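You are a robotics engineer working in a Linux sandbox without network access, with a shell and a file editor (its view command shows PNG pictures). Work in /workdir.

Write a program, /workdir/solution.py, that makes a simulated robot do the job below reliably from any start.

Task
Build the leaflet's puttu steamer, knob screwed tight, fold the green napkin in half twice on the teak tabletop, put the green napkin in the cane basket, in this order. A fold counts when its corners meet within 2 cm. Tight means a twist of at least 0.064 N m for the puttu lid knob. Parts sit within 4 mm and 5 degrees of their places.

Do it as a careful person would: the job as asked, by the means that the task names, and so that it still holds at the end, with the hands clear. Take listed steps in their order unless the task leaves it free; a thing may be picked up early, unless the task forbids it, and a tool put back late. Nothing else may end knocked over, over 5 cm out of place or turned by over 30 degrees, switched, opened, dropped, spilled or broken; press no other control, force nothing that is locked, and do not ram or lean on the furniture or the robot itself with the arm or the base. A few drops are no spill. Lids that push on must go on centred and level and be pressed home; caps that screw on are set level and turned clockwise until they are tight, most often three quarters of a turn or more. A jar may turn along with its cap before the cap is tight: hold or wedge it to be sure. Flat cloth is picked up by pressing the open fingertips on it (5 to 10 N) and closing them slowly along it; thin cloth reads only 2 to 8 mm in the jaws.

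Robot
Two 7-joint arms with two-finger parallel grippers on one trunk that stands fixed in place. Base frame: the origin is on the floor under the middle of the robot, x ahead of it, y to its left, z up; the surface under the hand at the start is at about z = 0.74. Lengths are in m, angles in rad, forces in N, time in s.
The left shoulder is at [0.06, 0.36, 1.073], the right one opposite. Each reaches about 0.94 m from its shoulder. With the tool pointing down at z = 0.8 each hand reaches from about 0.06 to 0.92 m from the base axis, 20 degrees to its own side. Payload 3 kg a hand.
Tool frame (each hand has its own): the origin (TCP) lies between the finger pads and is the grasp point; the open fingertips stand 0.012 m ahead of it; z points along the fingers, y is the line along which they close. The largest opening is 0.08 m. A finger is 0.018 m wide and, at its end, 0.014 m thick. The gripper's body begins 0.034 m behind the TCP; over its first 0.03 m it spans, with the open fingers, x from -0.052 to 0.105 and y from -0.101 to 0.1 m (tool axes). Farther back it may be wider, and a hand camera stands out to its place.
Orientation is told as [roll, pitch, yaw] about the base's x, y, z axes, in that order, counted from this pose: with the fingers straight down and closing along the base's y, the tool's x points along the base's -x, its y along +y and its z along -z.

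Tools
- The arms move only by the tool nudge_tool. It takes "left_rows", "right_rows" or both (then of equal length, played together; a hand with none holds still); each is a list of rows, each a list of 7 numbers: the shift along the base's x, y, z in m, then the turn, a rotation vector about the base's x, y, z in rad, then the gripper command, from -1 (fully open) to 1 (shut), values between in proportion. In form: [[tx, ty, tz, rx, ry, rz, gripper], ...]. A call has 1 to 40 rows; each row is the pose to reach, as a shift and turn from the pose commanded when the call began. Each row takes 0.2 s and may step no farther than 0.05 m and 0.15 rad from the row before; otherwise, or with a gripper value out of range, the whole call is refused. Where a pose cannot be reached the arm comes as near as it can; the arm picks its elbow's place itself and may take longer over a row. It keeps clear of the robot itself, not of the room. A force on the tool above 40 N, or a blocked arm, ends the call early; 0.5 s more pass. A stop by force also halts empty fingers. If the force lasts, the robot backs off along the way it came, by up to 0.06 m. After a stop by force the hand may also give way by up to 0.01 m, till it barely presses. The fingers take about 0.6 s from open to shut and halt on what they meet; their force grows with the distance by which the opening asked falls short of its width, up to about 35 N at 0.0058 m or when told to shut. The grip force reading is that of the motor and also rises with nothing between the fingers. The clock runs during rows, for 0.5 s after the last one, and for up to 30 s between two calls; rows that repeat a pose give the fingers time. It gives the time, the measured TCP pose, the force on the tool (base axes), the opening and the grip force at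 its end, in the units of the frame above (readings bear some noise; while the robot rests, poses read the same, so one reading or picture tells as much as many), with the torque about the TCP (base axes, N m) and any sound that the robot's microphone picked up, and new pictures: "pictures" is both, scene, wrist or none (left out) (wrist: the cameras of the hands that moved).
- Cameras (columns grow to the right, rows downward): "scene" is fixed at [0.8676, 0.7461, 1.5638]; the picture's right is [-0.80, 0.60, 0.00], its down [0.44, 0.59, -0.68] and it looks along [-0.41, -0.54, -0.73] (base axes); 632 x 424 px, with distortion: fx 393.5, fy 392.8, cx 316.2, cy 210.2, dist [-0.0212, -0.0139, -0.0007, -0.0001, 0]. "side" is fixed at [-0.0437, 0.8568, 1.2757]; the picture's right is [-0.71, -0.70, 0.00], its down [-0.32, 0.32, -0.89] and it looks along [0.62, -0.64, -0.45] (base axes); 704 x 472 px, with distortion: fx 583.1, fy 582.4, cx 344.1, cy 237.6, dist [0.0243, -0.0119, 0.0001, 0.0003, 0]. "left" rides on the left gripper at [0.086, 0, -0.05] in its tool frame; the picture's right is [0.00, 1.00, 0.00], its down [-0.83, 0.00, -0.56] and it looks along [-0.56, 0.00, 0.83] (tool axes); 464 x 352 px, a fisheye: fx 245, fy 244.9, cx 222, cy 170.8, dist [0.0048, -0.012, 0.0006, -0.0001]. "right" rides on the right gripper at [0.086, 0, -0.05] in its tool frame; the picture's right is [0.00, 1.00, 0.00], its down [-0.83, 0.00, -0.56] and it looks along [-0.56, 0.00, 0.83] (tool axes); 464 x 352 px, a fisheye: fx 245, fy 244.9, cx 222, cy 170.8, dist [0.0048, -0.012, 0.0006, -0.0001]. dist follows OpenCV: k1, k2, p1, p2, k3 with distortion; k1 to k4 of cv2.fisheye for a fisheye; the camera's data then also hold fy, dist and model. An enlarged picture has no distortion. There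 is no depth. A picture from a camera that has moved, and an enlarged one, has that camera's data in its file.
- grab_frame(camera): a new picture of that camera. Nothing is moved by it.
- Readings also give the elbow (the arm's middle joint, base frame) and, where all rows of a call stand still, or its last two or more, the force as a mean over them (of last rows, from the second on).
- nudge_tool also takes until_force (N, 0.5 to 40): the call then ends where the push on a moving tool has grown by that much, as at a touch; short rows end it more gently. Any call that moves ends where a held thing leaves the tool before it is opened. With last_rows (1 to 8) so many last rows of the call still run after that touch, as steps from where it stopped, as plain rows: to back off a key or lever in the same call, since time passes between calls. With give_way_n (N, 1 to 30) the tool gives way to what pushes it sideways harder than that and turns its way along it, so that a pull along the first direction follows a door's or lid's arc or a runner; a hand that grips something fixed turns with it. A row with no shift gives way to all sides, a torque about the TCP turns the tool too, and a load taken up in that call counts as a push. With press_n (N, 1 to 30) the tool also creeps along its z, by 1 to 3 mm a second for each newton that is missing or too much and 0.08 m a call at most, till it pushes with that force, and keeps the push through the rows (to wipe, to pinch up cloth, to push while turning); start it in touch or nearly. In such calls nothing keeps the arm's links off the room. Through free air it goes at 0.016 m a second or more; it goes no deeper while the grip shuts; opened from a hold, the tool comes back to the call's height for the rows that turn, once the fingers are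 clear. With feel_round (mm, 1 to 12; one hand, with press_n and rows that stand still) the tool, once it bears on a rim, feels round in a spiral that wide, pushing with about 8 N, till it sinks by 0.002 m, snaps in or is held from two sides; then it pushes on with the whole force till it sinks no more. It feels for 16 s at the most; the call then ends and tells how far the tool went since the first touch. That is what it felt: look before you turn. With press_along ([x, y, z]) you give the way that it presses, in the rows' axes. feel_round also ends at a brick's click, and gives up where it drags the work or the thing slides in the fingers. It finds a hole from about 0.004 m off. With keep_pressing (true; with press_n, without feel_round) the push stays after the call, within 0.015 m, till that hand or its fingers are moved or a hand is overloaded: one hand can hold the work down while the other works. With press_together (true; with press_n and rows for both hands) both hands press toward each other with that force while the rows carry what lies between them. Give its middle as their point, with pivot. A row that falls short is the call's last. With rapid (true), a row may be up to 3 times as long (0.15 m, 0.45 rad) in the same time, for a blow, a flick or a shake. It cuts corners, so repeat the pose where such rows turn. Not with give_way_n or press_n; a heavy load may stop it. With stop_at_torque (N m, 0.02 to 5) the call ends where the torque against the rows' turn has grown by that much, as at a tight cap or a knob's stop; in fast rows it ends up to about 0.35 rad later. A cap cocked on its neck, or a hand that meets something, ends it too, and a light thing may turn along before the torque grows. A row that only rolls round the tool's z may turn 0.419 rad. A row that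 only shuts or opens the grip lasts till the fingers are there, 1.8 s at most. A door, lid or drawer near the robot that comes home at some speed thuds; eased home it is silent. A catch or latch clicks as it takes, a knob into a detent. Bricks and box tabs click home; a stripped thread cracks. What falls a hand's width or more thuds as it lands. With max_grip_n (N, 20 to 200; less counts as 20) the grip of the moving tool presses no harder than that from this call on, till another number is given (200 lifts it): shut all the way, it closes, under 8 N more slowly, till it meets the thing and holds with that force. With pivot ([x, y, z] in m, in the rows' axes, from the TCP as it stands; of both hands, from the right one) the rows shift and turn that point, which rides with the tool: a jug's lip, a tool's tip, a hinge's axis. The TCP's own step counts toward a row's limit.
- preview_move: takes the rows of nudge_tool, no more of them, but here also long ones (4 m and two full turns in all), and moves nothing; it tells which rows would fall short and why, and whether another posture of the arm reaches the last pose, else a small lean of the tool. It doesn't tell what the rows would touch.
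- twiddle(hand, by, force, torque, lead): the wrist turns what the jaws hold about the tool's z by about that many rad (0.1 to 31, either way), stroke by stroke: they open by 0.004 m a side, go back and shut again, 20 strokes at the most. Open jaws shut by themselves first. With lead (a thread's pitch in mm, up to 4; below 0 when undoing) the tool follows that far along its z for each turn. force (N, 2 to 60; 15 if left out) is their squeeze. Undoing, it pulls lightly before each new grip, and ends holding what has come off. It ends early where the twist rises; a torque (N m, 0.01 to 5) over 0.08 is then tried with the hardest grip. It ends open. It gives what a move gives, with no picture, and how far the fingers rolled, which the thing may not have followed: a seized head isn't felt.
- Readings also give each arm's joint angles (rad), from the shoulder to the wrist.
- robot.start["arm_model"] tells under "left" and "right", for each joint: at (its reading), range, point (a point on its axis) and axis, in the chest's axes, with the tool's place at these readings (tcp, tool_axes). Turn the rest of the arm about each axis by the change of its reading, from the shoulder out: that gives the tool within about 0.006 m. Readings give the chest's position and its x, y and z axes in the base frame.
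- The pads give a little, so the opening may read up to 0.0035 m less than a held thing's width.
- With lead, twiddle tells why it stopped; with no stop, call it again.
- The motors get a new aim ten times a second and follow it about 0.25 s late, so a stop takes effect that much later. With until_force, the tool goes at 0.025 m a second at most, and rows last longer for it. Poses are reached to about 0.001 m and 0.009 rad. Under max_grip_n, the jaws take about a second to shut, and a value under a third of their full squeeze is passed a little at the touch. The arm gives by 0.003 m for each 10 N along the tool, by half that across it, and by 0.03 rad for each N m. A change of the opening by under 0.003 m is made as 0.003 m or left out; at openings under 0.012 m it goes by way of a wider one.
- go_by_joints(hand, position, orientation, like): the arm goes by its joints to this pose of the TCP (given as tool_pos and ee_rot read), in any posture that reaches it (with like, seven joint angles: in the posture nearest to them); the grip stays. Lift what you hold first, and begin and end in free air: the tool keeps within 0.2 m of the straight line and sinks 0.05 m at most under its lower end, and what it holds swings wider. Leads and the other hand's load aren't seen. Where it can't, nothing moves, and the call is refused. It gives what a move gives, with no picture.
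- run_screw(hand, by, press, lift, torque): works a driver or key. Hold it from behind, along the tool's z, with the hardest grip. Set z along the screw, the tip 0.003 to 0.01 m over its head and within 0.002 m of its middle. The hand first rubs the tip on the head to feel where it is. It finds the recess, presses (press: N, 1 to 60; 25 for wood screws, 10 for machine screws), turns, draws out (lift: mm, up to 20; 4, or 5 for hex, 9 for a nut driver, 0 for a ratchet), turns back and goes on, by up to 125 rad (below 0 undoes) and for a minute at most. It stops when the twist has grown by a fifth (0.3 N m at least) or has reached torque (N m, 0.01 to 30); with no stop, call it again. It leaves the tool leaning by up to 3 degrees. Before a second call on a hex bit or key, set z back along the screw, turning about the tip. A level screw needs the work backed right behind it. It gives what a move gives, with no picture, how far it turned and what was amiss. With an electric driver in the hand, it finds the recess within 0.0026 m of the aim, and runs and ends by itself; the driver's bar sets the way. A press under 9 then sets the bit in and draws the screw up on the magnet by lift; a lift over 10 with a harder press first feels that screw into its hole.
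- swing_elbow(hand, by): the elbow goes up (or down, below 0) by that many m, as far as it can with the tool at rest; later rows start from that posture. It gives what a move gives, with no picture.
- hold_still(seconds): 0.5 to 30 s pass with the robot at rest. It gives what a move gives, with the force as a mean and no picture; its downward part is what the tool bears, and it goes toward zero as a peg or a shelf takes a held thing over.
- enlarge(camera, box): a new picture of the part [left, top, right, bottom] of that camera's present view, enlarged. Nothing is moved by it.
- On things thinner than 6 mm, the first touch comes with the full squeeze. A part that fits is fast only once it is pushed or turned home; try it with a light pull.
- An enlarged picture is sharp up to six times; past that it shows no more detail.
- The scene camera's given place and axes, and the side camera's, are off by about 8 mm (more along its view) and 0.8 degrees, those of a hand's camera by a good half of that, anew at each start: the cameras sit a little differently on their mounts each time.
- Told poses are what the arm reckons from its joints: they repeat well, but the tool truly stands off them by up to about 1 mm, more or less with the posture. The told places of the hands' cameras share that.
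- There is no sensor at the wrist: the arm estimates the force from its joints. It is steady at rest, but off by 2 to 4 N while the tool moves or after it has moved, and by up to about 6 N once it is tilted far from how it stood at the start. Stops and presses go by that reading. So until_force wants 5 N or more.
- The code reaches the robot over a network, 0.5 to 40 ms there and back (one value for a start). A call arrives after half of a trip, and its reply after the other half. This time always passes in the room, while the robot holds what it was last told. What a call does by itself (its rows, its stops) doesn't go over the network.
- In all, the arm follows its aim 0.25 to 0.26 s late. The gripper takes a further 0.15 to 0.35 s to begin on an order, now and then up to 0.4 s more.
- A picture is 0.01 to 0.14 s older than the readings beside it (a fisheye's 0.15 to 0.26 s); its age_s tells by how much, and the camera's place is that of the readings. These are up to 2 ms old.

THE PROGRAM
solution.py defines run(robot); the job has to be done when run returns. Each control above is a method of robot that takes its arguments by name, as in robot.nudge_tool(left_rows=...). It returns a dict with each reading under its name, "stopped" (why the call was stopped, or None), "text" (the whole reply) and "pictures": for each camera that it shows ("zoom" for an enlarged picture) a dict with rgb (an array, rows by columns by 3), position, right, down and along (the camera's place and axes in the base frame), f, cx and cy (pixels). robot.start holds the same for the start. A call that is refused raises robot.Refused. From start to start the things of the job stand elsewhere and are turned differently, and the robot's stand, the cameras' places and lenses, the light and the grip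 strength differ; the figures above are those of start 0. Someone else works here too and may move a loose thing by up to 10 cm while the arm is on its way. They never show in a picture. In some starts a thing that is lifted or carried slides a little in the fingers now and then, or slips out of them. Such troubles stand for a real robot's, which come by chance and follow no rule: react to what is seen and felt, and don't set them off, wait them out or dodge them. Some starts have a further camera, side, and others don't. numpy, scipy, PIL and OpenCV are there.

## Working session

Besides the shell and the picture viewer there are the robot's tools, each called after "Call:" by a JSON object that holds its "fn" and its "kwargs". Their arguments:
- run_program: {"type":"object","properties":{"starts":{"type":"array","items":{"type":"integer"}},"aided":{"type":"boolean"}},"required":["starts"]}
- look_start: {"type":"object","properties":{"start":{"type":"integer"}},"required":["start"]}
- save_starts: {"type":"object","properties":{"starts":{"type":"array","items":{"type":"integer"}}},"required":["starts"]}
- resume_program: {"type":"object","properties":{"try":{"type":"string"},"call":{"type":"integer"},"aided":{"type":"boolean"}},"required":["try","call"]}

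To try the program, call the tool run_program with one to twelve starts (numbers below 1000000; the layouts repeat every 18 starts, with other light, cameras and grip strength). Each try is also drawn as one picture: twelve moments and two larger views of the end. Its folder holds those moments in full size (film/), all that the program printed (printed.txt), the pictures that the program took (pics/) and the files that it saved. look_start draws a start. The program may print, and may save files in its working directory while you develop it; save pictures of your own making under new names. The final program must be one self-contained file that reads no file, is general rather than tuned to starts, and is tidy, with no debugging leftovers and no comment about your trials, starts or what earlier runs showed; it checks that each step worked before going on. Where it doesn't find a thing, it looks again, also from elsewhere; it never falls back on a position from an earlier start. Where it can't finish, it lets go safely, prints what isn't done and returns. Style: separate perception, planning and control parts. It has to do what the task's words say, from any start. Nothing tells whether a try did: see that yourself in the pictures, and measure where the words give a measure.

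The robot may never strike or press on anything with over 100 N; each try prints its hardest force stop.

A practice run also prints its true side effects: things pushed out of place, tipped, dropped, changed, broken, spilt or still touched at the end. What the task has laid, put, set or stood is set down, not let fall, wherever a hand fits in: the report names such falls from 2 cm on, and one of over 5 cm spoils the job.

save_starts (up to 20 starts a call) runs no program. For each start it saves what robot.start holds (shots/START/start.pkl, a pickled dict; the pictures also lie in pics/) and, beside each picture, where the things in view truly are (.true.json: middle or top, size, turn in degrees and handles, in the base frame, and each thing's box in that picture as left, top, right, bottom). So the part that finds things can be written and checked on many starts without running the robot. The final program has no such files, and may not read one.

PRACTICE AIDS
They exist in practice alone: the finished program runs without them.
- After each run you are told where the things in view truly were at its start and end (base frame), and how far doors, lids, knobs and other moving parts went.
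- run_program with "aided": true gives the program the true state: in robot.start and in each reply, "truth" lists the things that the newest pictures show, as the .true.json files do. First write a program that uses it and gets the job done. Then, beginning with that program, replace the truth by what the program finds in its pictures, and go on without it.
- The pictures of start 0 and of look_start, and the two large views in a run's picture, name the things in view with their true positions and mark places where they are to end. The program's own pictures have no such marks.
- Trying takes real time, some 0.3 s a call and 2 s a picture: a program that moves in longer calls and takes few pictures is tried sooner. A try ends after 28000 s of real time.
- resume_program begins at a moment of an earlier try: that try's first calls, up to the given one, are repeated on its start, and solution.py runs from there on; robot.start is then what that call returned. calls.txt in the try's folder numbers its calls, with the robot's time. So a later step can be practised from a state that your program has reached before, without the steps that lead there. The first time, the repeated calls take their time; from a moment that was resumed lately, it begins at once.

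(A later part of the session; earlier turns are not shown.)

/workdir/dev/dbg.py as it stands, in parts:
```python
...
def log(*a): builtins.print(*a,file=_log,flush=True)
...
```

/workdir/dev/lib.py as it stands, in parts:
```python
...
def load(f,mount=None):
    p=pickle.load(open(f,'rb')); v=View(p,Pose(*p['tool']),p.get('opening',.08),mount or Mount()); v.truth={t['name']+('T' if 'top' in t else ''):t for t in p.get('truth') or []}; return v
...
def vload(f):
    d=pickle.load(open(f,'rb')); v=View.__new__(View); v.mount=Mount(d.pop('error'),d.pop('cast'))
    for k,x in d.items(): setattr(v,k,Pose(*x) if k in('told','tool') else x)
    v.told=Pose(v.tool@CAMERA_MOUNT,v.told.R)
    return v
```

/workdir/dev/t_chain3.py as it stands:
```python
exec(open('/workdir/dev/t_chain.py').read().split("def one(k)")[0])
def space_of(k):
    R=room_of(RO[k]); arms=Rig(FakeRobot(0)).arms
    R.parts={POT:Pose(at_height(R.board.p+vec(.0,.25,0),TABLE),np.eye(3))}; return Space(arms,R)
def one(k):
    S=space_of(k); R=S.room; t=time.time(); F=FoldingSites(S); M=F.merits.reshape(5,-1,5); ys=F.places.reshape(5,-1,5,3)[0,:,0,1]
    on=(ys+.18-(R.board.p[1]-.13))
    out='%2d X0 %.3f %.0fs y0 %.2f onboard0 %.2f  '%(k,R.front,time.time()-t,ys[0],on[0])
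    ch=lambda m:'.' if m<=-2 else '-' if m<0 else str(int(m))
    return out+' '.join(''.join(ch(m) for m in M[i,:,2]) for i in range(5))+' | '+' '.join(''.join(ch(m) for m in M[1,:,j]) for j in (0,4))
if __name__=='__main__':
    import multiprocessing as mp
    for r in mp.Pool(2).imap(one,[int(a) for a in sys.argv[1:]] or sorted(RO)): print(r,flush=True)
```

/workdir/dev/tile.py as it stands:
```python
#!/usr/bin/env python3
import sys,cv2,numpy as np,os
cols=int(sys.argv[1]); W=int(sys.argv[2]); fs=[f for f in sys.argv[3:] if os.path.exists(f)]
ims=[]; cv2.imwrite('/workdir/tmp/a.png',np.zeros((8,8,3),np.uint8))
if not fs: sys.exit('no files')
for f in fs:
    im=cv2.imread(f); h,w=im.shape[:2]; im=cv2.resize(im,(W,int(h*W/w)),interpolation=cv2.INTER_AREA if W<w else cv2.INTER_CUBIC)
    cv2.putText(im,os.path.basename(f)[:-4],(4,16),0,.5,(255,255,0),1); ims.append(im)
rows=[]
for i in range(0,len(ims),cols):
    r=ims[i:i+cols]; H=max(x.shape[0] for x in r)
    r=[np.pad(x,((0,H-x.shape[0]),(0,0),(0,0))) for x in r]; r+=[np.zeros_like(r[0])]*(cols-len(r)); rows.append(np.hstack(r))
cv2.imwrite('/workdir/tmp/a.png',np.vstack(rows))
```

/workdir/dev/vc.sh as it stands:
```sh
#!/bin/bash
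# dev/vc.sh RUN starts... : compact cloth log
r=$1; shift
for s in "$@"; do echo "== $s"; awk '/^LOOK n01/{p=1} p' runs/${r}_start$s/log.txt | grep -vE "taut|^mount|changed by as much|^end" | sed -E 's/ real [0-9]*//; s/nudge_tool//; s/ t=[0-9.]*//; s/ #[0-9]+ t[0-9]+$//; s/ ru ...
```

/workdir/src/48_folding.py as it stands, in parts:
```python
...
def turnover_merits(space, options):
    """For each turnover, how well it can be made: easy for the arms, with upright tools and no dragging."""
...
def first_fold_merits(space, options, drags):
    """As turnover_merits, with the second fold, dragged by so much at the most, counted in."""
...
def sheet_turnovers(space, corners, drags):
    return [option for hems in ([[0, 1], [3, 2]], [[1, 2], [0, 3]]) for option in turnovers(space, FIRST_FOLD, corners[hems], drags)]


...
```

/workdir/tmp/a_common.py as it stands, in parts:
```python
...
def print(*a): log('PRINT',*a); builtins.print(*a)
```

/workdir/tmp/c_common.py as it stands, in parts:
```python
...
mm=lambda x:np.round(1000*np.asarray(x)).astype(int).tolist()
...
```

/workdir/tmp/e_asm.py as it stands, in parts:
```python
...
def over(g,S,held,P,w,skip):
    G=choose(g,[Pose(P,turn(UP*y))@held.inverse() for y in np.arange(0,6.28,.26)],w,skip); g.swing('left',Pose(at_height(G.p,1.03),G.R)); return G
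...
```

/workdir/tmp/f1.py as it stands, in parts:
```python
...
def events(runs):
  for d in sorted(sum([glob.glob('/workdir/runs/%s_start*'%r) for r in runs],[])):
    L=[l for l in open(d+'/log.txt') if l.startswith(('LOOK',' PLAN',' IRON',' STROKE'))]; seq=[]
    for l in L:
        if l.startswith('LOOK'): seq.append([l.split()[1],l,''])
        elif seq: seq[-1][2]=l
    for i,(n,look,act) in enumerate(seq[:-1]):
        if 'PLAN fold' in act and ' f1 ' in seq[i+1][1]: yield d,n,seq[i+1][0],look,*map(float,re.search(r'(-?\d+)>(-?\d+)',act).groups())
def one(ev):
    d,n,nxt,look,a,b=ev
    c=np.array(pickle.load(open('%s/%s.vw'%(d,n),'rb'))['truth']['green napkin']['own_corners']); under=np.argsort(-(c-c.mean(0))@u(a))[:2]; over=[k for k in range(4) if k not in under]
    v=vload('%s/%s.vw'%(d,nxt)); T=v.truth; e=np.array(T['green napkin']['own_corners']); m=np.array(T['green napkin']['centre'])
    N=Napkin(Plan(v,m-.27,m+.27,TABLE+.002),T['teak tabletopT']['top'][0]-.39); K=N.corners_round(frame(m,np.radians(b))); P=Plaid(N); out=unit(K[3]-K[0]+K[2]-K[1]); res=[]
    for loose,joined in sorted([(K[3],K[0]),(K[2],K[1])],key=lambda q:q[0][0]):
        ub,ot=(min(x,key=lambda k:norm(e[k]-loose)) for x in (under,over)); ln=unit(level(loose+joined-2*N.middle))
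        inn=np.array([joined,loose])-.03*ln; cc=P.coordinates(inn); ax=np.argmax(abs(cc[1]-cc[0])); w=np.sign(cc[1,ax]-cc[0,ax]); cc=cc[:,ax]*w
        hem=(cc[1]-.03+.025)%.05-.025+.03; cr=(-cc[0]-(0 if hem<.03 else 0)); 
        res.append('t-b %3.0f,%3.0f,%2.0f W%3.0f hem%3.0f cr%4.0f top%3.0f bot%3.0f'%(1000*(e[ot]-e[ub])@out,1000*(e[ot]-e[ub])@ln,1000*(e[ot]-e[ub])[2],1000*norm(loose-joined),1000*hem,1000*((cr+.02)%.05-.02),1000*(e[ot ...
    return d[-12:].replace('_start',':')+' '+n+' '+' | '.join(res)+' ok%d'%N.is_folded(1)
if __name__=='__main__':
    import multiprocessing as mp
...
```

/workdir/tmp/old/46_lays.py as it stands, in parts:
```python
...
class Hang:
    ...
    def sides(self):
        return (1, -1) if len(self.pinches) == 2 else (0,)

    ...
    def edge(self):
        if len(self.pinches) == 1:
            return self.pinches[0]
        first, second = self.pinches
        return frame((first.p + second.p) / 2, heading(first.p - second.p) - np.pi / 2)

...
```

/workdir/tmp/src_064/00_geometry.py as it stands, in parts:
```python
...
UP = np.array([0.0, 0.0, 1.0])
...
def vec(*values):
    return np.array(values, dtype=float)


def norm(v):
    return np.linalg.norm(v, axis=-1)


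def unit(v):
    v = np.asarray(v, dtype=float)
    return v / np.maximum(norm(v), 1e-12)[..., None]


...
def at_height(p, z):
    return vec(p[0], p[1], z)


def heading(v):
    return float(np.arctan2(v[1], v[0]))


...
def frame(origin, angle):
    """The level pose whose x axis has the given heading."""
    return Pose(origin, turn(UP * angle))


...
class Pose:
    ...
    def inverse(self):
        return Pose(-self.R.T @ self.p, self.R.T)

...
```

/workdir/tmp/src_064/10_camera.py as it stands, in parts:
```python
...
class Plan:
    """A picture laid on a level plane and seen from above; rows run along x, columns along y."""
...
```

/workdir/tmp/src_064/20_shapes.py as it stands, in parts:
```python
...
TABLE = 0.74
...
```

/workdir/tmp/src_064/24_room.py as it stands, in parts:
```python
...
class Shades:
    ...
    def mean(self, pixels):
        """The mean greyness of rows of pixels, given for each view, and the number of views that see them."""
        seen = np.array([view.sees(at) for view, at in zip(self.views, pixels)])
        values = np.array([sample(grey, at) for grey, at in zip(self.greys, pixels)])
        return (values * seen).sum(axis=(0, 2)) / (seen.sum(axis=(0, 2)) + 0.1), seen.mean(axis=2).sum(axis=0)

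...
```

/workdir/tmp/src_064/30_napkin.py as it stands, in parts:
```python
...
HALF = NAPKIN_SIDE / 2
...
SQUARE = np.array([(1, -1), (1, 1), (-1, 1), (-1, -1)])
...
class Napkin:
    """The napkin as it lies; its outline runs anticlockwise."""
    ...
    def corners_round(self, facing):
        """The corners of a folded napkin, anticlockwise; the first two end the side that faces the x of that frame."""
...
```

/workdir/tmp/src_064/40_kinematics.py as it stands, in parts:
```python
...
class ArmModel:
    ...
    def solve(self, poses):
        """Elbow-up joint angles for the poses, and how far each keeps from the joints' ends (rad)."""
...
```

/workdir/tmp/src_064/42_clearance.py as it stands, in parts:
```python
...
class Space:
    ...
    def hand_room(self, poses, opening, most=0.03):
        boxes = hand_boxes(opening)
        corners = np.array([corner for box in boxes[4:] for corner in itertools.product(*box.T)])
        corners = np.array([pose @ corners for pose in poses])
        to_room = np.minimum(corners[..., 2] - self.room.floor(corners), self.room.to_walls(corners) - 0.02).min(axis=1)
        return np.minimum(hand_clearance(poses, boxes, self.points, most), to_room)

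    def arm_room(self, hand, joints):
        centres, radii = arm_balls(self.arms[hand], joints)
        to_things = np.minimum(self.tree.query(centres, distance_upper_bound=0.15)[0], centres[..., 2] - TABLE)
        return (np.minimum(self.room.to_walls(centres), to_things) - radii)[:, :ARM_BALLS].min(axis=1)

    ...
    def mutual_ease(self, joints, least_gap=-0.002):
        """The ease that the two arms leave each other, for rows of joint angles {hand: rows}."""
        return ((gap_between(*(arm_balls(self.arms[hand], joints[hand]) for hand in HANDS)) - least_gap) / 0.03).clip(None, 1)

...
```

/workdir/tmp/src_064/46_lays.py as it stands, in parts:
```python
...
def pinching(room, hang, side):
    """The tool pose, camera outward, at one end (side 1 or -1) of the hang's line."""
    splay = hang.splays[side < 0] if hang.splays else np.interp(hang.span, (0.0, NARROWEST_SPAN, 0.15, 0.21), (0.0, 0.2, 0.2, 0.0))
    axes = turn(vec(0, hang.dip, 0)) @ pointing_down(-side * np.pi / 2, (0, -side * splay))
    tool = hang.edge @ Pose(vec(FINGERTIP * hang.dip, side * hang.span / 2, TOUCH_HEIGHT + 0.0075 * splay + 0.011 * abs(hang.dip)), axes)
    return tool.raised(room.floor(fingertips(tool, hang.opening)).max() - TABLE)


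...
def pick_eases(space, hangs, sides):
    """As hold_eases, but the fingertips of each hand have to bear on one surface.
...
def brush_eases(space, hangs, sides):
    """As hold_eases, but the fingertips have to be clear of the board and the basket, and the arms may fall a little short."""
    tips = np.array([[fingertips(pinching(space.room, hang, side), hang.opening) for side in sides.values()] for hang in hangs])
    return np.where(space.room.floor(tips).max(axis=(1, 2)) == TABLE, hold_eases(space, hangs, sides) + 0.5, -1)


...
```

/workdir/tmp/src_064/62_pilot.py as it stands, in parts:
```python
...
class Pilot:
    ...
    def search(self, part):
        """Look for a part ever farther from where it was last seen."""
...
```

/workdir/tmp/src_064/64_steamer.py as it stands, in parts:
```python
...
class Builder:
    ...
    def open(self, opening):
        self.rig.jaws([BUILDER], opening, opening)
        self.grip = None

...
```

```bash
cd /workdir && cat > tmp/g1.py <<'E'
exec(open('/workdir/dev/t_chain3.py').read().split("def one(k):\n    S=space_of")[0])
def why(S,h,sides):
    r={};J={}
    for hand,side in sides.items():
        p=pinching(S.room,h,side); j,m=S.arms[hand].solve([p]); J[hand]=j
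        r[hand[0]+'R']=(m[0]-.02)/.15; r[hand[0]+'A']=S.arm_room(hand,j)[0]/.03; r[hand[0]+'H']=(S.hand_room([p],h.opening,.014)[0]-.002)/.012
    r['mu']=S.mutual_ease(J)[0]
    return ','.join('%s%.1f'%kv for kv in r.items() if kv[1]<.1) or 'ok'
for k,dx,dy in ((9,.2,.37),(9,.22,.4),(8,.2,.37),(13,.21,.39),(10,.21,.39),(5,.2,.36),(17,.22,.39)):
    S=space_of(k); R=S.room; c=frame(vec(R.front+dx,R.basket.p[1]+dy,TABLE),0); O=[o for o in sheet_turnovers(S,c@np.insert(HALF*SQUARE,2,0,axis=1),(0.,)) if o.hang.rake==0]
    print(k,c.p[:2],'leaflet',R.leaflet.p[:2])
    for o,m in zip(O,turnover_merits(S,O)):
        P=o.picks; print('   to %s near %s'%('-y' if o.hang.edge.R[1,0]>0 else '+y',min(P,key=lambda h:P[h].p[0])[0]),'%.1f'%m,'pick %.2f'%pick_eases(S,[o.hang],o.sides)[0],*[why(S,getattr(o,s),o.sides) for s in ('hang','landing','brush_end')],'%.1f'%brush_eases(S,[o.brush_end],o.sides)[0],'tot %.1f'%first_fold_merits(S,[o],(0,.06))[0])
E
python tmp/g1.py
```

```text
9 [0.545 0.13 ] leaflet [0.835  0.4871]
   to -y near l -inf pick -1.00 rR-0.8 mu-0.4 lH-0.3,mu-0.5 0.0 tot -inf
   to -y near r -inf pick -1.00 ok ok rH-0.3 0.2 tot -inf
   to +y near r -inf pick 0.57 ok ok ok -1.0 tot -inf
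   to +y near l -inf pick -0.52 mu-0.5 rR-0.7 rR-0.9 -1.0 tot -inf
9 [0.565 0.16 ] leaflet [0.835  0.4871]
   to -y near l -inf pick -1.00 rR-1.0 mu-0.5 mu-0.6 -0.1 tot -inf
   to -y near r -inf pick -1.00 mu-0.0 ok ok 1.5 tot -inf
   to +y near r -inf pick 0.91 ok mu0.0 rR-0.2 -1.0 tot -inf
   to +y near l -inf pick -0.63 mu-0.6 rR-0.9 rR-1.1 -1.0 tot -inf
8 [0.545 0.201] leaflet [0.8396 0.5734]
   to -y near l -inf pick -1.00 rR-1.1 mu-0.2 lH-0.1,mu-0.4 0.1 tot -inf
   to -y near r -inf pick -1.00 rR-0.2 ok rH-0.1 0.4 tot -inf
   to +y near r -inf pick 0.58 ok ok rR-0.4 -1.0 tot -inf
   to +y near l -inf pick -0.43 mu-0.4 rR-1.0 rR-1.2 -1.0 tot -inf
13 [0.505 0.173] leaflet [0.7582 0.5056]
   to -y near l -inf pick -1.00 rR-0.8,rH-1.0 mu-0.0 lH-0.8,mu-0.2 -0.3 tot -inf
   to -y near r -inf pick -1.00 lH-1.0 ok rH-0.8 -0.3 tot -inf
   to +y near r -inf pick 0.57 ok lH-1.2 lH-0.5 -1.0 tot -inf
   to +y near l -inf pick -0.22 mu-0.2 rR-0.7,rH-1.2 rR-1.0,rH-0.5 -1.0 tot -inf
10 [0.505 0.255] leaflet [0.7838 0.611 ]
   to -y near l -inf pick -1.00 rR-1.2 ok lH-0.0,mu0.0 0.5 tot -inf
   to -y near r -inf pick -1.00 rR-0.5 ok rH-0.0 0.5 tot -inf
   to +y near r -inf pick 0.60 ok rR-0.2 rR-0.6 -1.0 tot -inf
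   to +y near l -inf pick -0.03 mu-0.0 rR-1.1 rR-1.4 -1.0 tot -inf
5 [0.595 0.228] leaflet [0.8049 0.6004]
   to -y near l -inf pick -1.00 rR-1.4,rH-1.4 rR-0.2,mu-0.4 rH-0.2,mu-0.6 -0.1 tot -inf
   to -y near r -inf pick -1.00 lH-1.4,rR-0.5 ok lH-0.2 0.3 tot -inf
   to +y near r -inf pick 0.59 ok lH-1.7,rR-0.4,mu-0.2 lH-1.4,rR-0.7 -1.0 tot -inf
   to +y near l -inf pick -0.67 mu-0.7 rR-1.3,rH-1.7 rR-1.6,rH-1.4 -1.0 tot -inf
17 [0.465 0.173] leaflet [0.6606 0.5799]
   to -y near l -inf pick -1.00 lR-0.0,rR-0.7,rH-0.5 ok ok 0.6 tot -inf
   to -y near r -inf pick -1.00 lH-0.5 ok ok 1.5 tot -inf
   to +y near r -inf pick 0.57 ok ok lH-0.7 -1.0 tot -inf
   to +y near l -inf pick 0.03 mu0.0 lR0.1,rR-0.5 lR-0.1,rR-0.8,rH-0.7 -1.0 tot -inf
```

```bash
cd /workdir && ls runs | grep -E "^05[3-9]|^06" | tr '\n' ' '; grep -h -E "^LOOK|PLAN" runs/053_start*/log.txt | head -8 | cut -c1-190; grep -h "PLAN" runs/053_start*/log.txt runs/046_start*/log.txt | awk '{print $2}' | sort | uniq -c
```

```text
053_start162 053_start163 053_start164 053_start166 053_start167 053_start169 053_start172 053_start173 053_start175 053_start176 053_start177 053_start179 054_start145 055_start145 056_start180 056_start181 056_start182 056_start183 056_start184 056_start186 056_start187 056_start188 056_start189 056_start191 056_start193 056_start194 057_start1 058_start1 059_start145 060_start145 061_start145 062_start145 063_start145 064_start138 064_start198 064_start199 064_start201 064_start203 064_start204 064_start206 064_start207 064_start208 064_start211 064_start213 064_start214 LOOK n01 share 0.18 folds 0 0 d [58, 107, 113, 142, 239, 248] rect [0.233 0.164]  #30 t 59.7 real 102
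 PLAN thru span 0.166 pick -127 end [0.0882 0.0355] ang 165 sweep -68 run 0.43 {'left': -1, 'right': 1}
LOOK n02 share 0.56 folds 0 0 d [104, 190, 288, 321, 322, 352] rect [0.353 0.271]  #62 t 122.6 real 371
 PLAN plough span 0.237 pick -65 end [0.4311 0.0103] ang -8 sweep 57 run 0.48 {'left': 1, 'right': -1}
LOOK n03 share 0.93 folds 0 1 d [334, 347, 347, 349, 484, 489] rect [0.356 0.353] sheet 0:s8/d11/z3 1:s5/d6/z0 2:s5/d5/z5 3:s11/d10/z4 #95 t 179.1 real 562
 PLAN fold span 0.315 pick -7 end [0.2866 0.0929] ang 75 sweep 82 run 0.28 {'left': 1, 'right': -1}
LOOK n04 share 0.49 folds 1 1 d [8, 11, 342, 347, 348, 353] rect [0.355 0.185]  #132 t 230.7 real 719
 PLAN turnover span 0.145 splay 0.0 drag 0.00 pick -14 open side right -1.0 inset 0.02 #133
     25 fold
     65 hem
     13 one
     23 plough
      9 stow
     17 thru
      9 turnover
```

```bash
cd /workdir && cat > tmp/f1d.py <<'E'
import sys,glob,pickle,re,numpy as np
def C(d,n): return np.array(pickle.load(open('%s/%s.vw'%(d,n),'rb'))['truth']['green napkin']['own_corners'])
u=lambda a:np.array([np.cos(np.radians(a)),np.sin(np.radians(a)),0])
f=lambda v:'(%3.0f,%3.0f,%2.0f)'%tuple(1000*v)
for d in sorted(sum([glob.glob('/workdir/runs/%s_start*'%r) for r in sys.argv[1:]],[])):
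    L=[l for l in open(d+'/log.txt') if l.startswith(('LOOK',' PLAN'))]; seq=[]
    for l in L:
        if l.startswith('LOOK'): seq.append([l.split()[1],l,''])
        elif seq: seq[-1][2]=l
    last=None
    for i,(n,look,act) in enumerate(seq[:-1]):
        m=re.search(r'pick (-?\d+).* ang (-?\d+)',act)
        if not m: continue
        a,b=map(float,m.groups())
        if re.search(r'PLAN fold1? ',act) and 'folds 0' in look and .4<float(seq[i+1][1].split()[3])<.55:
            c=C(d,n); e=C(d,seq[i+1][0])
            under=np.argsort(-(c-c.mean(0))@u(a))[:2]; over=[k for k in range(4) if k not in under]
            out=-u(b); under=sorted(under,key=lambda k:e[k,0]); over=sorted(over,key=lambda k:e[k,0]); ln=e[under[1]]+e[over[1]]-e[under[0]]-e[over[0]]; ln[2]=0; ln/=np.linalg.norm(ln)
            s={int(k):(int(s_),int(z)) for k,s_,z in re.findall(r'(\d):s-?\d+/d(\d+)/z(-?\d+)',look)}
            print(d[-12:].replace('_start',':'),'%-6s like %2.0f'%(last[0],u(a)@u(last[1])) if last else '',' | '.join('U%d%s O%d%s %s'%(under[j],s.get(under[j],'z%.0f'%(1000*c[under[j],2]-741)),over[j],s.get(over[j],'z%.0f'%(1000*c[over[j],2]-741)),f(np.array([out,ln*(2*j-1),[0,0,1]])@(e[over[j]]-e[under[j]]))) for j in (0,1)).replace(', ',','))
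        last=(act.split()[1],b)
E
python tmp/f1d.py 045 046 053
```

```text
045:130 plough like -0 U2(0,1) O1(1,0) ( 10,-6,0) | U3(12,0) O0(12,4) ( -2, 2,7)
045:130 plough like  1 U1(9,0) O2(1,1) (  2, 3,1) | U0(12,1) O3(6,0) (  7,-6,0)
045:134 hem    like -1 U0(7,0) O3(14,0) (  9,-3,-1) | U1(3,1) O2(2,2) ( 11, 2,0)
045:135 plough like  0 U0(8,0) O3(9,0) (  0,-5,1) | U1(8,4) O2(7,6) (  6, 7,4)
045:142 hem    like -1 U0(5,0) O3(5,0) ( 34,-28,-2) | U1(7,10) O2(9,3) ( -5,26,0)
045:143 hem    like -1 U3(5,0) O2(13,0) (  2, 5,0) | U0(3,0) O1(9,0) (  5,-5,0)
046:144 hem    like -1 U3(6,2) O2(6,4) ( 20, 0,1) | U0(9,3) O1(7,2) (  6, 5,1)
046:145 hem    like -0 U2(9,0) O1(9,0) (  6,-5,3) | U3(8,0) O0(7,4) (  8,-0,3)
046:147 plough like  0 U3(8,0) O2(4,0) (  6, 6,1) | U0(8,4) O1(9,2) (  4,-6,8)
046:148 hem    like -0 U2(21,16) O3(9,10) (-14, 3,10) | U1(2,0) O0(2,0) (  5,-2,0)
046:153 plough like  0 U0(7,4) O1(2,4) (  4,-4,7) | U3(14,2) O2(7,0) (  4, 3,0)
046:154 plough like  1 U0(9,0) O3(3,0) (  5,-3,0) | U1(20,0) O2(14,16) ( -3,-5,18)
046:156 hem    like -0 U3(15,0) O2(7,0) (  4,10,0) | U0(14,10) O1(10,14) ( 31,-12,20)
046:160 hem    like -1 U3(1,0) O2(14,12) ( 10, 4,3) | U0(10,4) O1(32,0) (  4,-2,0)
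046:161 plough like  0 U2(8,2) O1(3,0) (  6,-5,-2) | U3(13,0) O0(17,20) ( 21, 1,16)
053:162 plough like  1 U0(11,3) O1(6,0) ( 10,-6,0) | U3(10,4) O2(5,5) (  3, 5,5)
053:163 plough like  1 U3(12,0) O2(1,0) ( 32, 7,-3) | U0(15,7) O1(4,0) (  8,-2,-9)
053:164 hem    like -1 U0(5,0) O3(15,1) (  5, 1,0) | U1(2,0) O2(10,6) ( 10, 1,1)
053:166 plough like  1 U1(15,0) O2(12,3) (-28, 3,4) | U0(13,0) O3(13,1) (-27,-1,-3)
053:169 hem    like  1 U1(30,12) O2(26,7) ( 36,14,0) | U0(13,13) O3(5,-5) ( 32,-3,5)
053:177 plough like  0 U2(2,0) O1(8,0) (  5,-6,1) | U3(17,0) O0(12,7) (  9, 9,5)
053:179 plough like -0 U1(3,0) O0(4,1) ( 12, 8,-7) | U2(11,0) O3(15,0) (  8,-5,0)
```

```bash
cd /workdir && cp src/48_folding.py tmp/48_classical.txt && cp tmp/src_064/48_folding.py src/48_folding.py && dev/vc.sh 064 198 204 | grep -E "turn|IRON| f2 " | cut -c1-220; awk '/^#4[0-9][0-9] |^#5[0-9][0-9] /' runs/064_start204/trace.txt | grep -E "brush|lower|stroke" | sed -E 's/<carry_out.*\{/ {/; s/gf [0-9.]+ //g; s/ T \[[^]]*\]//g' | cut -c1-260 | tail -12
```

```text
n10 0.49 f1 1 [355,182] d [4,4,348,349,350,352] z [2,0,1,1] | turn 0.141 -7>-6 [83,56] (0.15,0.0) lr | w4.9,5.3 | cv0.00 | cv0.00 | brush 0.060
n11 0.23 f2 1 [189,164] d [8,11,70,71,80,81] z [-14,4,12,-8] | IRON ('l',95)
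n12 0.19 f2 1 [188,159] d [5,15,66,67,67,68] z [-69,-16,-20,-71] | stow 0. 64>83 [199,-249] r | w2.5
n13 0.25 f2 0 [195,187] d [22,30,47,64,70,89] z [5,16,9,5] | !Fold 2 is not neat and has to be made again. | !Fold 1 is not neat and has to be made again. | thruP 0.157 6>0 [387,56] | w2.3,0.0112
n22 0.46 f1 1 [360,177] d [22,29,327,339,344,357] z [0,10,9,0] | turn 0.134 -6>-7 [109,18] (0.15,0.0) lr | w2.9,4.4 | cv0.00 | cv0.00 | brush 0.060
n23 0.24 f2 1 [187,181] d [20,22,22,25,31,41] z [23,18,2,-1] | IRON ('l',95)
n24 0.24 f2 1 [180,180] d [14,21,21,27,29,29] z [22,12,-2,-1] | stow 0. 83>83 [199,-249] r | w2.9
n25 0.23 f2 1 [198,186] d [14,21,34,47,55,69] z [30,17,6,10] | IRON ('r',68)
n26 0.23 f2 0 [199,188] d [8,22,28,49,56,68] z [25,9,6,9] | !Fold 2 is not neat and has to be made again. | !Fold 1 is not neat and has to be made again. | thru 0.177 168>172 [84,18] | w3.6,1.9 | CAPPED
n07 0.47 f1 1 [355,181] d [2,29,333,335,349,350] z [2,0,1,26] | turn 0.140 -7>-11 [118,53] (0.15,0.0) lr | w4.5,4.5 | cv0.00 | cv0.00 | brush 0.059
n08 0.24 f2 1 [184,182] d [16,25,30,35,37,50] z [0,20,20,21] | IRON ('l',95)
n09 0.24 f2 1 [187,180] d [10,12,20,31,39,43] z [-22,7,4,2] | stow 0. 69>94 [192,-236] r | w4.2
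n10 0.25 f2 1 [186,183] d [8,10,16,28,37,38] z [5,14,13,11] | IRON ('r',95)
n11 0.25 f2 1 [186,182] d [7,10,15,30,38,38] z [5,12,11,9] | STOWED [7,10,15,30,38,38]
#487 t=888.5 nudge_tool play follow<glide<approach<stroke<iron {'left_rows': 2} l p [0.3459, 0.0128, 0.8168] r [-0.003, 0.0, 0.352] w 0.0 F [2.0, 1.5, 0.4] 
#488 t=889.2 nudge_tool play follow<glide<stroke<iron<iron {'left_rows': 1} l p [0.3459, 0.0109, 0.7776] r [0.002, 0.0, 0.352] w 0.0 F [1.5, -1.2, -0.5] 
#489 t=889.9 nudge_tool play follow<glide<stroke<iron<iron {'left_rows': 1} l p [0.3466, 0.0125, 0.7767] r [0.002, 0.0, 0.352] w 0.0 F [0.9, -0.3, -0.4] 
#490 t=893.0 nudge_tool play follow<stroke<iron<iron<advance {'left_rows': 13} l p [0.2569, -0.0203, 0.7873] r [-0.004, 0.0, 0.359] w 0.0 F [0.5, 0.2, -0.3] 
#491 t=894.4 nudge_tool play follow<stroke<iron<iron<advance {'left_rows': 2} l p [0.2566, -0.0207, 0.8567] r [-0.002, 0.0, 0.349] w 0.0798 F [1.7, 0.3, -0.9] 
#509 t=933.7 nudge_tool play follow<lower {'right_rows': 18} r p [0.4799, -0.2359, 0.7629] r [-0.038, -0.003, 0.068] w 0.0026 F [0.2, 0.5, 1.2] 
#518 t=950.9 go_by_joints swing travel<park<approach<stroke<iron {'hand': 'left'} l p [0.3991, 0.5504, 1.1298] r [0.0, -0.005, -0.003] w 0.0798 F [2.4, 0.5, 0.1] 
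#519 t=953.6 go_by_joints swing travel<approach<stroke<iron<iron {'hand': 'right'} r p [0.4529, -0.3286, 0.9] r [-0.253, -0.003, -0.669] w 0.0797 F [0.8, -0.3, 1.5] 
#520 t=955.1 nudge_tool play follow<glide<approach<stroke<iron {'right_rows': 2} r p [0.4529, -0.3298, 0.8249] r [-0.247, 0.004, -0.667] w 0.0 F [1.0, 0.1, 1.7] 
#521 t=956.0 nudge_tool play follow<glide<stroke<iron<iron {'right_rows': 1} r p [0.4521, -0.3297, 0.7855] r [-0.253, 0.0, -0.667] w 0.0 F [0.8, 0.7, 1.5] 
#522 t=959.1 nudge_tool play follow<stroke<iron<iron<advance {'right_rows': 13} r p [0.3938, -0.4039, 0.7952] r [-0.244, -0.002, -0.67] w 0.0 F [0.3, 0.2, 1.0] 
#523 t=960.5 nudge_tool play follow<stroke<iron<iron<advance {'right_rows': 2} r p [0.3942, -0.4028, 0.8649] r [-0.251, 0.003, -0.667] w 0.08 F [0.5, -0.2, 2.3] 
```

```bash
cd /workdir && python dev/tile.py 4 400 runs/064_start198/n10.png runs/064_start198/n11.png runs/064_start198/n11_s.png runs/064_start198/n12_s.png runs/064_start204/n07_s.png runs/064_start204/n08.png runs/064_start204/n08_s.png runs/064_start204/n09_s.png; python - <<'E'
import pickle,numpy as np
np.set_printoptions(precision=0,suppress=True)
for d,ns in (('198',(10,11,12)),('204',(7,8,9))):
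  for n in ns:
    T=pickle.load(open('/workdir/runs/064_start%s/n%02d.vw'%(d,n),'rb'))['truth']; X0=T['teak tabletopT']['top'][0]-.39
    print(d,n,(1000*(np.array(T['green napkin']['own_corners'])-[X0,0,.741])).round().astype(int).tolist(),(1000*(np.array(T['green napkin']['centre'])-[X0,0,.741])).round())
E
grep -E "^#5[0-9][0-9] " runs/064_start198/trace.txt | grep -E "brush|lower|peel" | sed -E 's/<carry_out.*\{/ {/; s/gf [0-9.]+ //g; s/ T \[[^]]*\]//g' | cut -c1-260 | head -8
```

```text
198 10 [[36, -22, 2], [382, -69, 0], [384, -72, 1], [37, -26, 1]] [220.  33.   1.]
198 11 [[-45, 4, -14], [11, -34, 4], [18, -38, 12], [-50, 1, -8]] [55. 35.  3.]
198 12 [[-24, -11, -69], [-31, -51, -16], [-45, -54, -20], [-27, -14, -71]] [19. 19. -3.]
204 7 [[66, -14, 2], [410, -70, 0], [411, -72, 1], [82, -17, 26]] [246.  34.   1.]
204 8 [[-3, 3, 0], [39, -15, 20], [10, -23, 20], [3, -9, 21]] [96. 31.  3.]
204 9 [[-23, -12, -22], [-43, -37, 7], [-47, -28, 4], [-41, -18, 2]] [60. 21.  3.]
#519 t=862.9 nudge_tool play follow<lower {'left_rows': 29, 'right_rows': 29} l p [0.6907, 0.1414, 0.7602] r [0.26, 0.004, -1.574] w 0.0017 F [-2.3, -0.8, 0.6] r p [0.6914, -0.1098, 0.7601] r [-0.262, 0.004, 1.569] w 0.0019 F [-1.5, 0.7, -1.2] 
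#520 t=864.5 nudge_tool play work_jaws<brush_out<brush {'left_rows': 5, 'right_rows': 5} l p [0.7103, 0.1419, 0.7656] r [0.258, 0.004, -1.574] w 0.0405 F [-2.1, -0.1, 1.6] r p [0.7107, -0.1103, 0.7648] r [-0.265, -0.003, 1.569] w 0.0405 F [-1.6, 0.5, -0.2] 
#521 t=866.0 nudge_tool play follow<brush_out<brush {'left_rows': 5, 'right_rows': 5} l p [0.7505, 0.1415, 0.7657] r [0.256, 0.003, -1.574] w 0.0405 F [-0.2, -0.4, 0.4] r p [0.7507, -0.1106, 0.7649] r [-0.263, -0.003, 1.569] w 0.0405 F [-2.4, 0.2, -0.4] 
#548 t=912.1 nudge_tool play follow<lower {'left_rows': 29, 'right_rows': 29} l p [0.6915, 0.1437, 0.7601] r [0.262, 0.003, -1.571] w 0.0021 F [-0.9, -1.1, -1.9] r p [0.6916, -0.1125, 0.7602] r [-0.264, 0.0, 1.569] w 0.0019 F [-2.4, 0.3, -0.6] 
#549 t=913.6 nudge_tool play work_jaws<brush_out<brush {'left_rows': 5, 'right_rows': 5} l p [0.7106, 0.144, 0.7656] r [0.265, -0.002, -1.571] w 0.0403 F [-2.3, -1.6, 0.1] r p [0.7101, -0.1128, 0.765] r [-0.26, 0.0, 1.569] w 0.0397 F [-3.0, 1.9, -0.8] 
#550 t=915.2 nudge_tool play follow<brush_out<brush {'left_rows': 5, 'right_rows': 5} l p [0.75, 0.1441, 0.7658] r [0.264, -0.002, -1.571] w 0.0403 F [-0.7, -1.6, -0.7] r p [0.7507, -0.1128, 0.7656] r [-0.26, 0.0, 1.569] w 0.0397 F [-3.0, 0.7, -1.1] 
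#569 t=962.9 nudge_tool play follow<lower {'left_rows': 16, 'right_rows': 16} l p [0.6784, 0.0739, 0.7576] r [0.002, 0.007, 3.014] w 0.0023 F [-1.4, 0.9, 0.0] r p [0.3663, 0.1151, 0.758] r [-0.002, -0.004, -0.134] w 0.0023 F [-1.6, -0.4, 0.2] 
#590 t=993.1 nudge_tool play follow<peel {'left_rows': 5, 'right_rows': 5} l p [0.6336, 0.0985, 0.7965] r [-0.049, -0.154, -1.672] w 0.0046 F [-0.9, -1.4, 2.0] r p [0.6177, -0.0427, 0.795] r [0.044, 0.003, 1.458] w 0.0025 F [0.2, 0.6, -1.7] 
```

View /workdir/tmp/a.png

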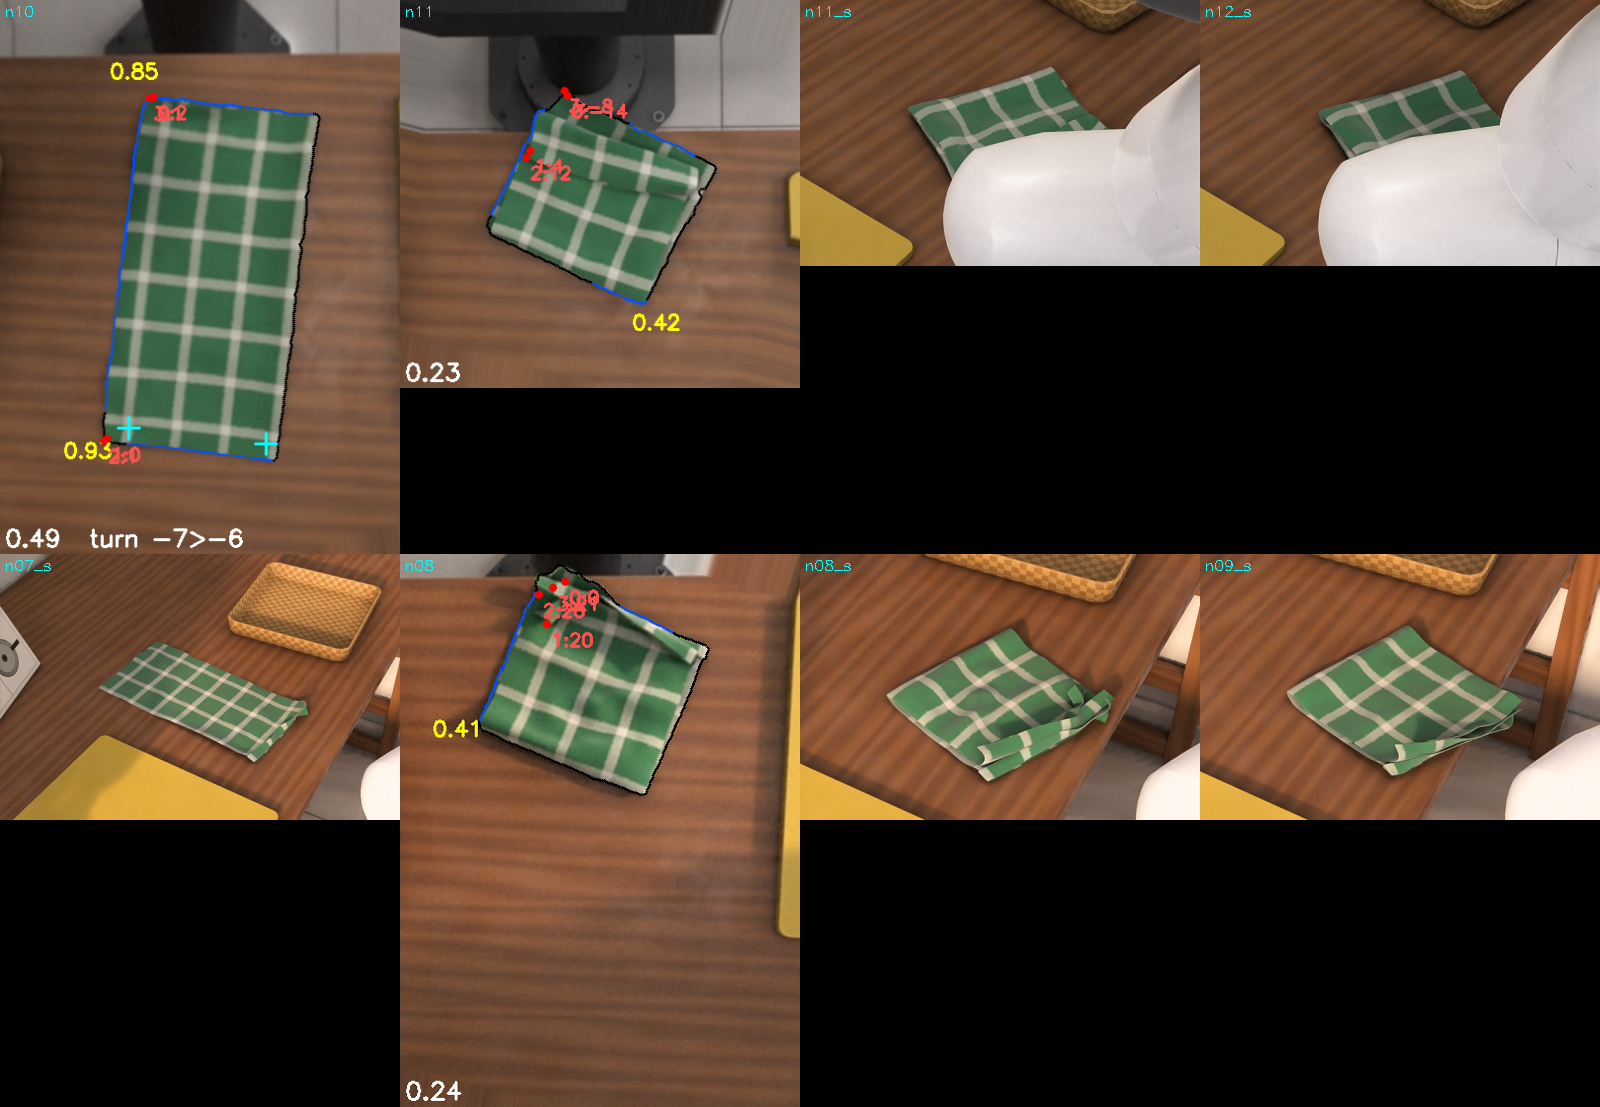

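```bash
cd /workdir && cat > tmp/f2.py <<'E'
import sys,glob,pickle,re,numpy as np
def C(d,n): return np.array(pickle.load(open('%s/%s.vw'%(d,n),'rb'))['truth']['green napkin']['own_corners'])
u=lambda a:np.array([np.cos(np.radians(a)),np.sin(np.radians(a)),0])
f=lambda v:'(%3.0f,%3.0f)'%tuple(1000*v[:2])
for d in sorted(sum([glob.glob('/workdir/runs/%s_start*'%r) for r in sys.argv[1:]],[])):
    L=[l for l in open(d+'/log.txt') if l.startswith(('LOOK',' PLAN',' IRON','  pinch'))]; seq=[]
    TR=[l for l in open(d+'/trace.txt') if l.startswith('#')]
    for l in L:
        if l.startswith('LOOK'): seq.append([l.split()[1],l,''])
        elif seq: seq[-1][2]+=l
    for i,(n,look,act) in enumerate(seq[:-1]):
        if 'PLAN turn' not in act or ' f2 ' not in seq[i+1][1]: continue
        a,b=map(float,re.search(r'(-?\d+)>(-?\d+)',act).groups()); c=C(d,n); rest=np.argsort((c-c.mean(0))@u(a))[:2]; fw=-u(b); A=np.array([fw,np.cross([0,0,1],fw),[0,0,1]])
        e=C(d,seq[i+1][0]); out='moved '+f(A@(e-c)[rest].mean(0))
        if 'IRON' in seq[i+1][2] and i+2<len(seq): out+=' iron '+f(A@(C(d,seq[i+2][0])-e)[rest].mean(0))
        c0,c1=(int(re.search(r'#(\d+)',x).group(1)) for x in (look,seq[i+1][1])); B=[l for l in TR[c0:c1] if 'brush_out' in l or 'follow<lower' in l]
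        print(d[-12:].replace('_start',':'),'%4d'%a,re.search(r'run.*\)',act)[0],re.search(r'pinch (\[.*?\])',act)[1],out,'z',[[round(1000*eval(p)[2]-752,1) for p in re.findall(r' [lr] p (\[.*?\])',l)] for l in B[-3::2]])
E
python tmp/f2.py 056 064; python dev/tile.py 6 266 $(for s in 138:06 199:08 203:22 206:08 207:06 208:07 211:09 213:07 214:08 198:23 138:13 203:12; do echo runs/064_start${s%:*}/n${s#*:}.png; done)
```

```text
056:180  165 run 0.02 rake 0.00 (0.15, 0.0) [0.0029, 0.0029] moved (  7,-10) z [[7.6, 7.9], [7.6, 8.4]]
056:183    7 run 0.02 rake 0.00 (0.0, 0.15) [0.0112, 0.0026] moved ( 10, -8) z [[7.7, 13.6], [8.3, 8.7]]
056:184  -11 run 0.00 rake 0.00 (0.0, 0.15) [0.0042, 0.0024] moved (  6,  6) z [[6.8, 7.7], [7.2, 8.3]]
056:186  -20 run 0.04 rake 0.00 (0.0, 0.15) [0.0034, 0.0058] moved (-22,  3) z [[7.2, 11.8], [7.4, 9.4]]
056:189    2 run 0.00 rake 0.00 (0.0, 0.15) [0.0019, 0.004] moved ( 15,  8) z [[7.7, 8.7], [8.7, 9.3]]
056:194 -179 run 0.08 rake 0.25 (0.15, 0.0) [0.0041, 0.0109] moved (-63, 11) z [[9.8, 11.0], [15.1, 16.4]]
064:138   -6 run 0.00 rake 0.00 (0.15, 0.0) [0.0054, 0.0048] moved (  3, -0) iron (  0,  0) z [[10.0, 9.4], [9.7, 7.8]]
064:138   -8 run 0.06 rake 0.00 (0.15, 0.0) [0.011, 0.0038] moved (-46, 18) iron ( 54, 45) z [[8.8, 7.8], [9.1, 7.3]]
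064:198   -7 run 0.00 rake 0.00 (0.15, 0.0) [0.0049, 0.0053] moved ( 86,-18) iron (-23, 13) z [[9.0, 7.7], [9.2, 8.4]]
064:198   -6 run 0.00 rake 0.00 (0.15, 0.0) [0.0029, 0.0044] moved ( 41, 12) iron ( 41, 39) z [[8.8, 7.3], [9.8, 8.0]]
064:199   -8 run 0.00 rake 0.00 (0.0, 0.15) [0.0048, 0.0049] moved (  1,  1) iron (  1,  1) z [[7.5, 8.8], [8.3, 8.5]]
064:203 -178 run 0.02 rake 0.25 (0.15, 0.0) [0.0029, 0.0101] moved (-15, -0) z [[12.4, 10.9], [15.9, 16.7]]
064:203 -172 run 0.02 rake 0.25 (0.15, 0.0) [0.0072, 0.0055] moved ( -3,  2) iron (  4, -4) z [[9.9, 10.3], [15.3, 15.4]]
064:204   -7 run 0.00 rake 0.00 (0.15, 0.0) [0.0045, 0.0045] moved ( 75,  2) iron ( 29, 18) z [[8.0, 8.5], [9.1, 8.1]]
064:206   -8 run 0.00 rake 0.00 (0.0, 0.3) [0.0108, 0.0025] moved (  0,  6) iron (  0,  0) z [[7.1, 9.9], [8.6, 10.4]]
064:207    9 run 0.00 rake 0.00 (0.0, 0.3) [0.005, 0.005] moved (  3, -3) iron ( -0, -0) z [[8.0, 9.6], [8.5, 9.6]]
064:208   -8 run 0.00 rake 0.00 (0.0, 0.15) [0.0023, 0.0021] moved ( 13, -4) iron (  6, -7) z [[6.7, 8.2], [7.4, 9.1]]
064:211  -15 run 0.00 rake 0.00 (0.0, 0.15) [0.0023, 0.0043] moved (  9, -8) iron ( 37,-30) z [[6.9, 7.7], [8.0, 8.9]]
064:213   -7 run 0.00 rake 0.00 (0.0, 0.15) [0.0049, 0.0034] moved ( 11,  8) iron (  6,  6) z [[6.7, 8.3], [7.5, 9.3]]
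064:214  -12 run 0.00 rake 0.00 (0.15, 0.0) [0.0043, 0.0054] moved ( -0, -9) iron (  0, -1) z [[12.0, 8.0], [9.2, 8.4]]
```

View /workdir/tmp/a.png

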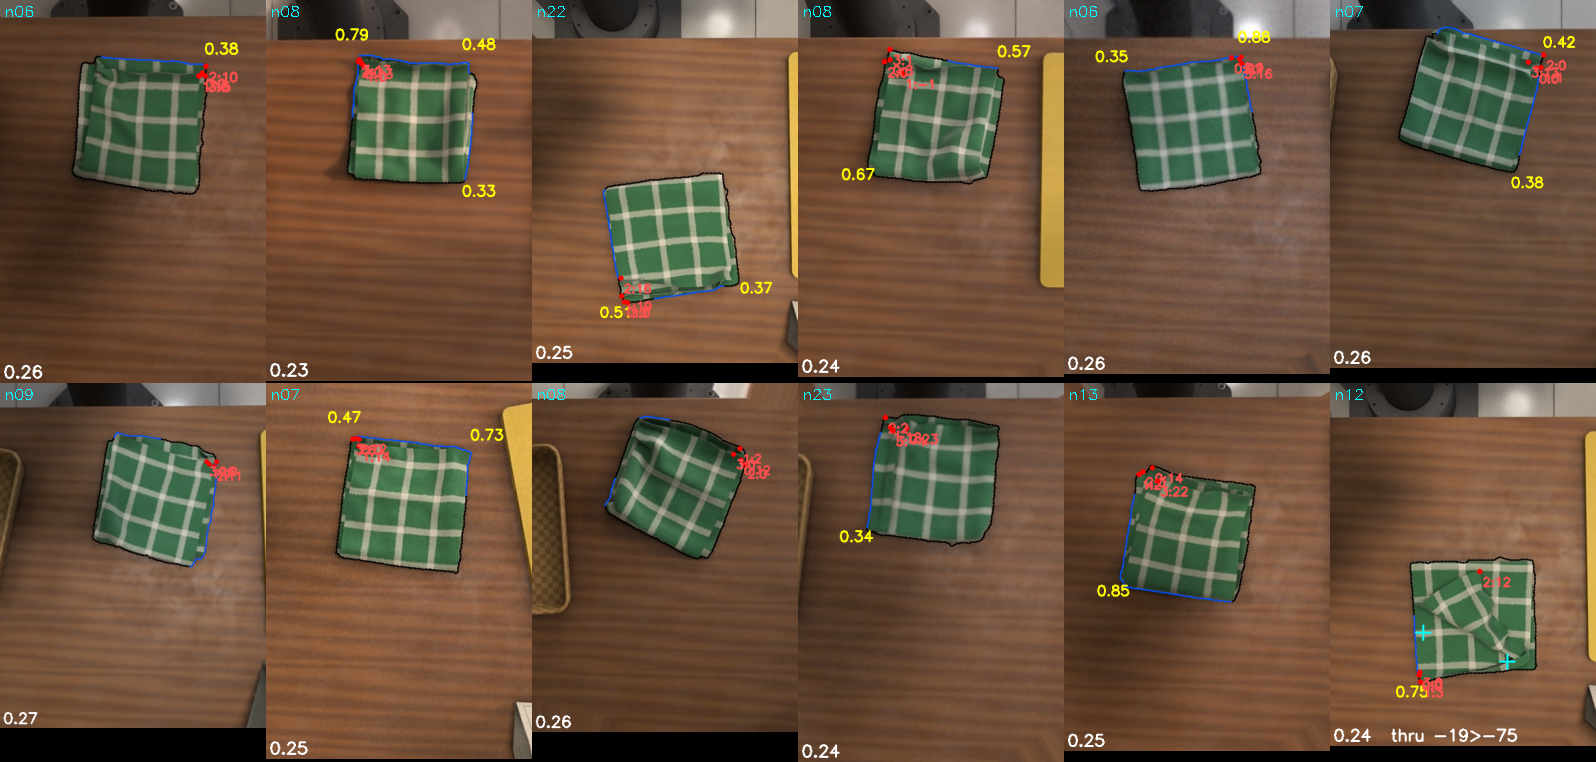

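```bash
cd /workdir && cat > tmp/f1e.py <<'E'
exec(open('/workdir/tmp/f1.py').read().split('def one(ev)')[0])
def one(ev):
    d,n,nxt,look,a,b=ev
    TR=[l for l in open(d+'/trace.txt') if l.startswith('#')]; c0=int(re.search(r'#(\d+)',look).group(1))
    low=np.array([eval(p) for p in re.findall(r' [lr] p (\[.*?\])',[l for l in TR[c0:] if 'follow<lower' in l][0])])
    n1=unit(np.cross(low[0]-low[1],UP)); n1*=np.sign(n1@u(b)); E=frame(at_height(low.mean(0),TABLE),heading(n1))
    v=vload('%s/%s.vw'%(d,nxt)); T=v.truth; e=np.array(T['green napkin']['own_corners']); m=np.array(T['green napkin']['centre'])
    N=Napkin(Plan(v,m-.27,m+.27,TABLE+.002),T['teak tabletopT']['top'][0]-.39); K=N.corners_round(E)[2:]; K=K[np.argsort(K[:,0])]
    r=-(E.inverse()@K)[:,0]; e=e[np.argsort(e[:,0])]
    return '%s %s %3.0f d%s'%(d[-7:].replace('art',''),mm(r),1000*abs(r[0]-r[1]),mm([norm(e[0]-e[1]),norm(e[2]-e[3])]))
if __name__=='__main__':
    import multiprocessing as mp
    print('; '.join(mp.Pool(2).imap(one,list(events(sys.argv[1:])))))
E
python tmp/f1e.py 056 064
```

```text
t180 [150, 148]   2 d[3, 5]; t181 [147, 159]  12 d[14, 21]; t183 [148, 149]   1 d[7, 7]; t184 [166, 147]  19 d[8, 25]; t186 [149, 151]   3 d[23, 28]; t189 [149, 145]   4 d[7, 15]; t193 [143, 155]  11 d[30, 37]; t194 [148, 147]   0 d[9, 3]; t138 [146, 148]   2 d[6, 3]; t138 [149, 149]   0 d[13, 9]; t198 [151, 148]   3 d[4, 4]; t198 [146, 142]   4 d[22, 29]; t199 [145, 149]   3 d[9, 7]; t203 [150, 146]   4 d[11, 7]; t203 [150, 147]   3 d[7, 7]; t204 [150, 147]   3 d[29, 2]; t206 [150, 149]   0 d[29, 7]; t207 [149, 148]   1 d[15, 4]; t208 [149, 149]   0 d[5, 26]; t211 [147, 143]   4 d[18, 12]; t213 [149, 148]   1 d[16, 6]; t214 [163, 145]  18 d[25, 11]
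```

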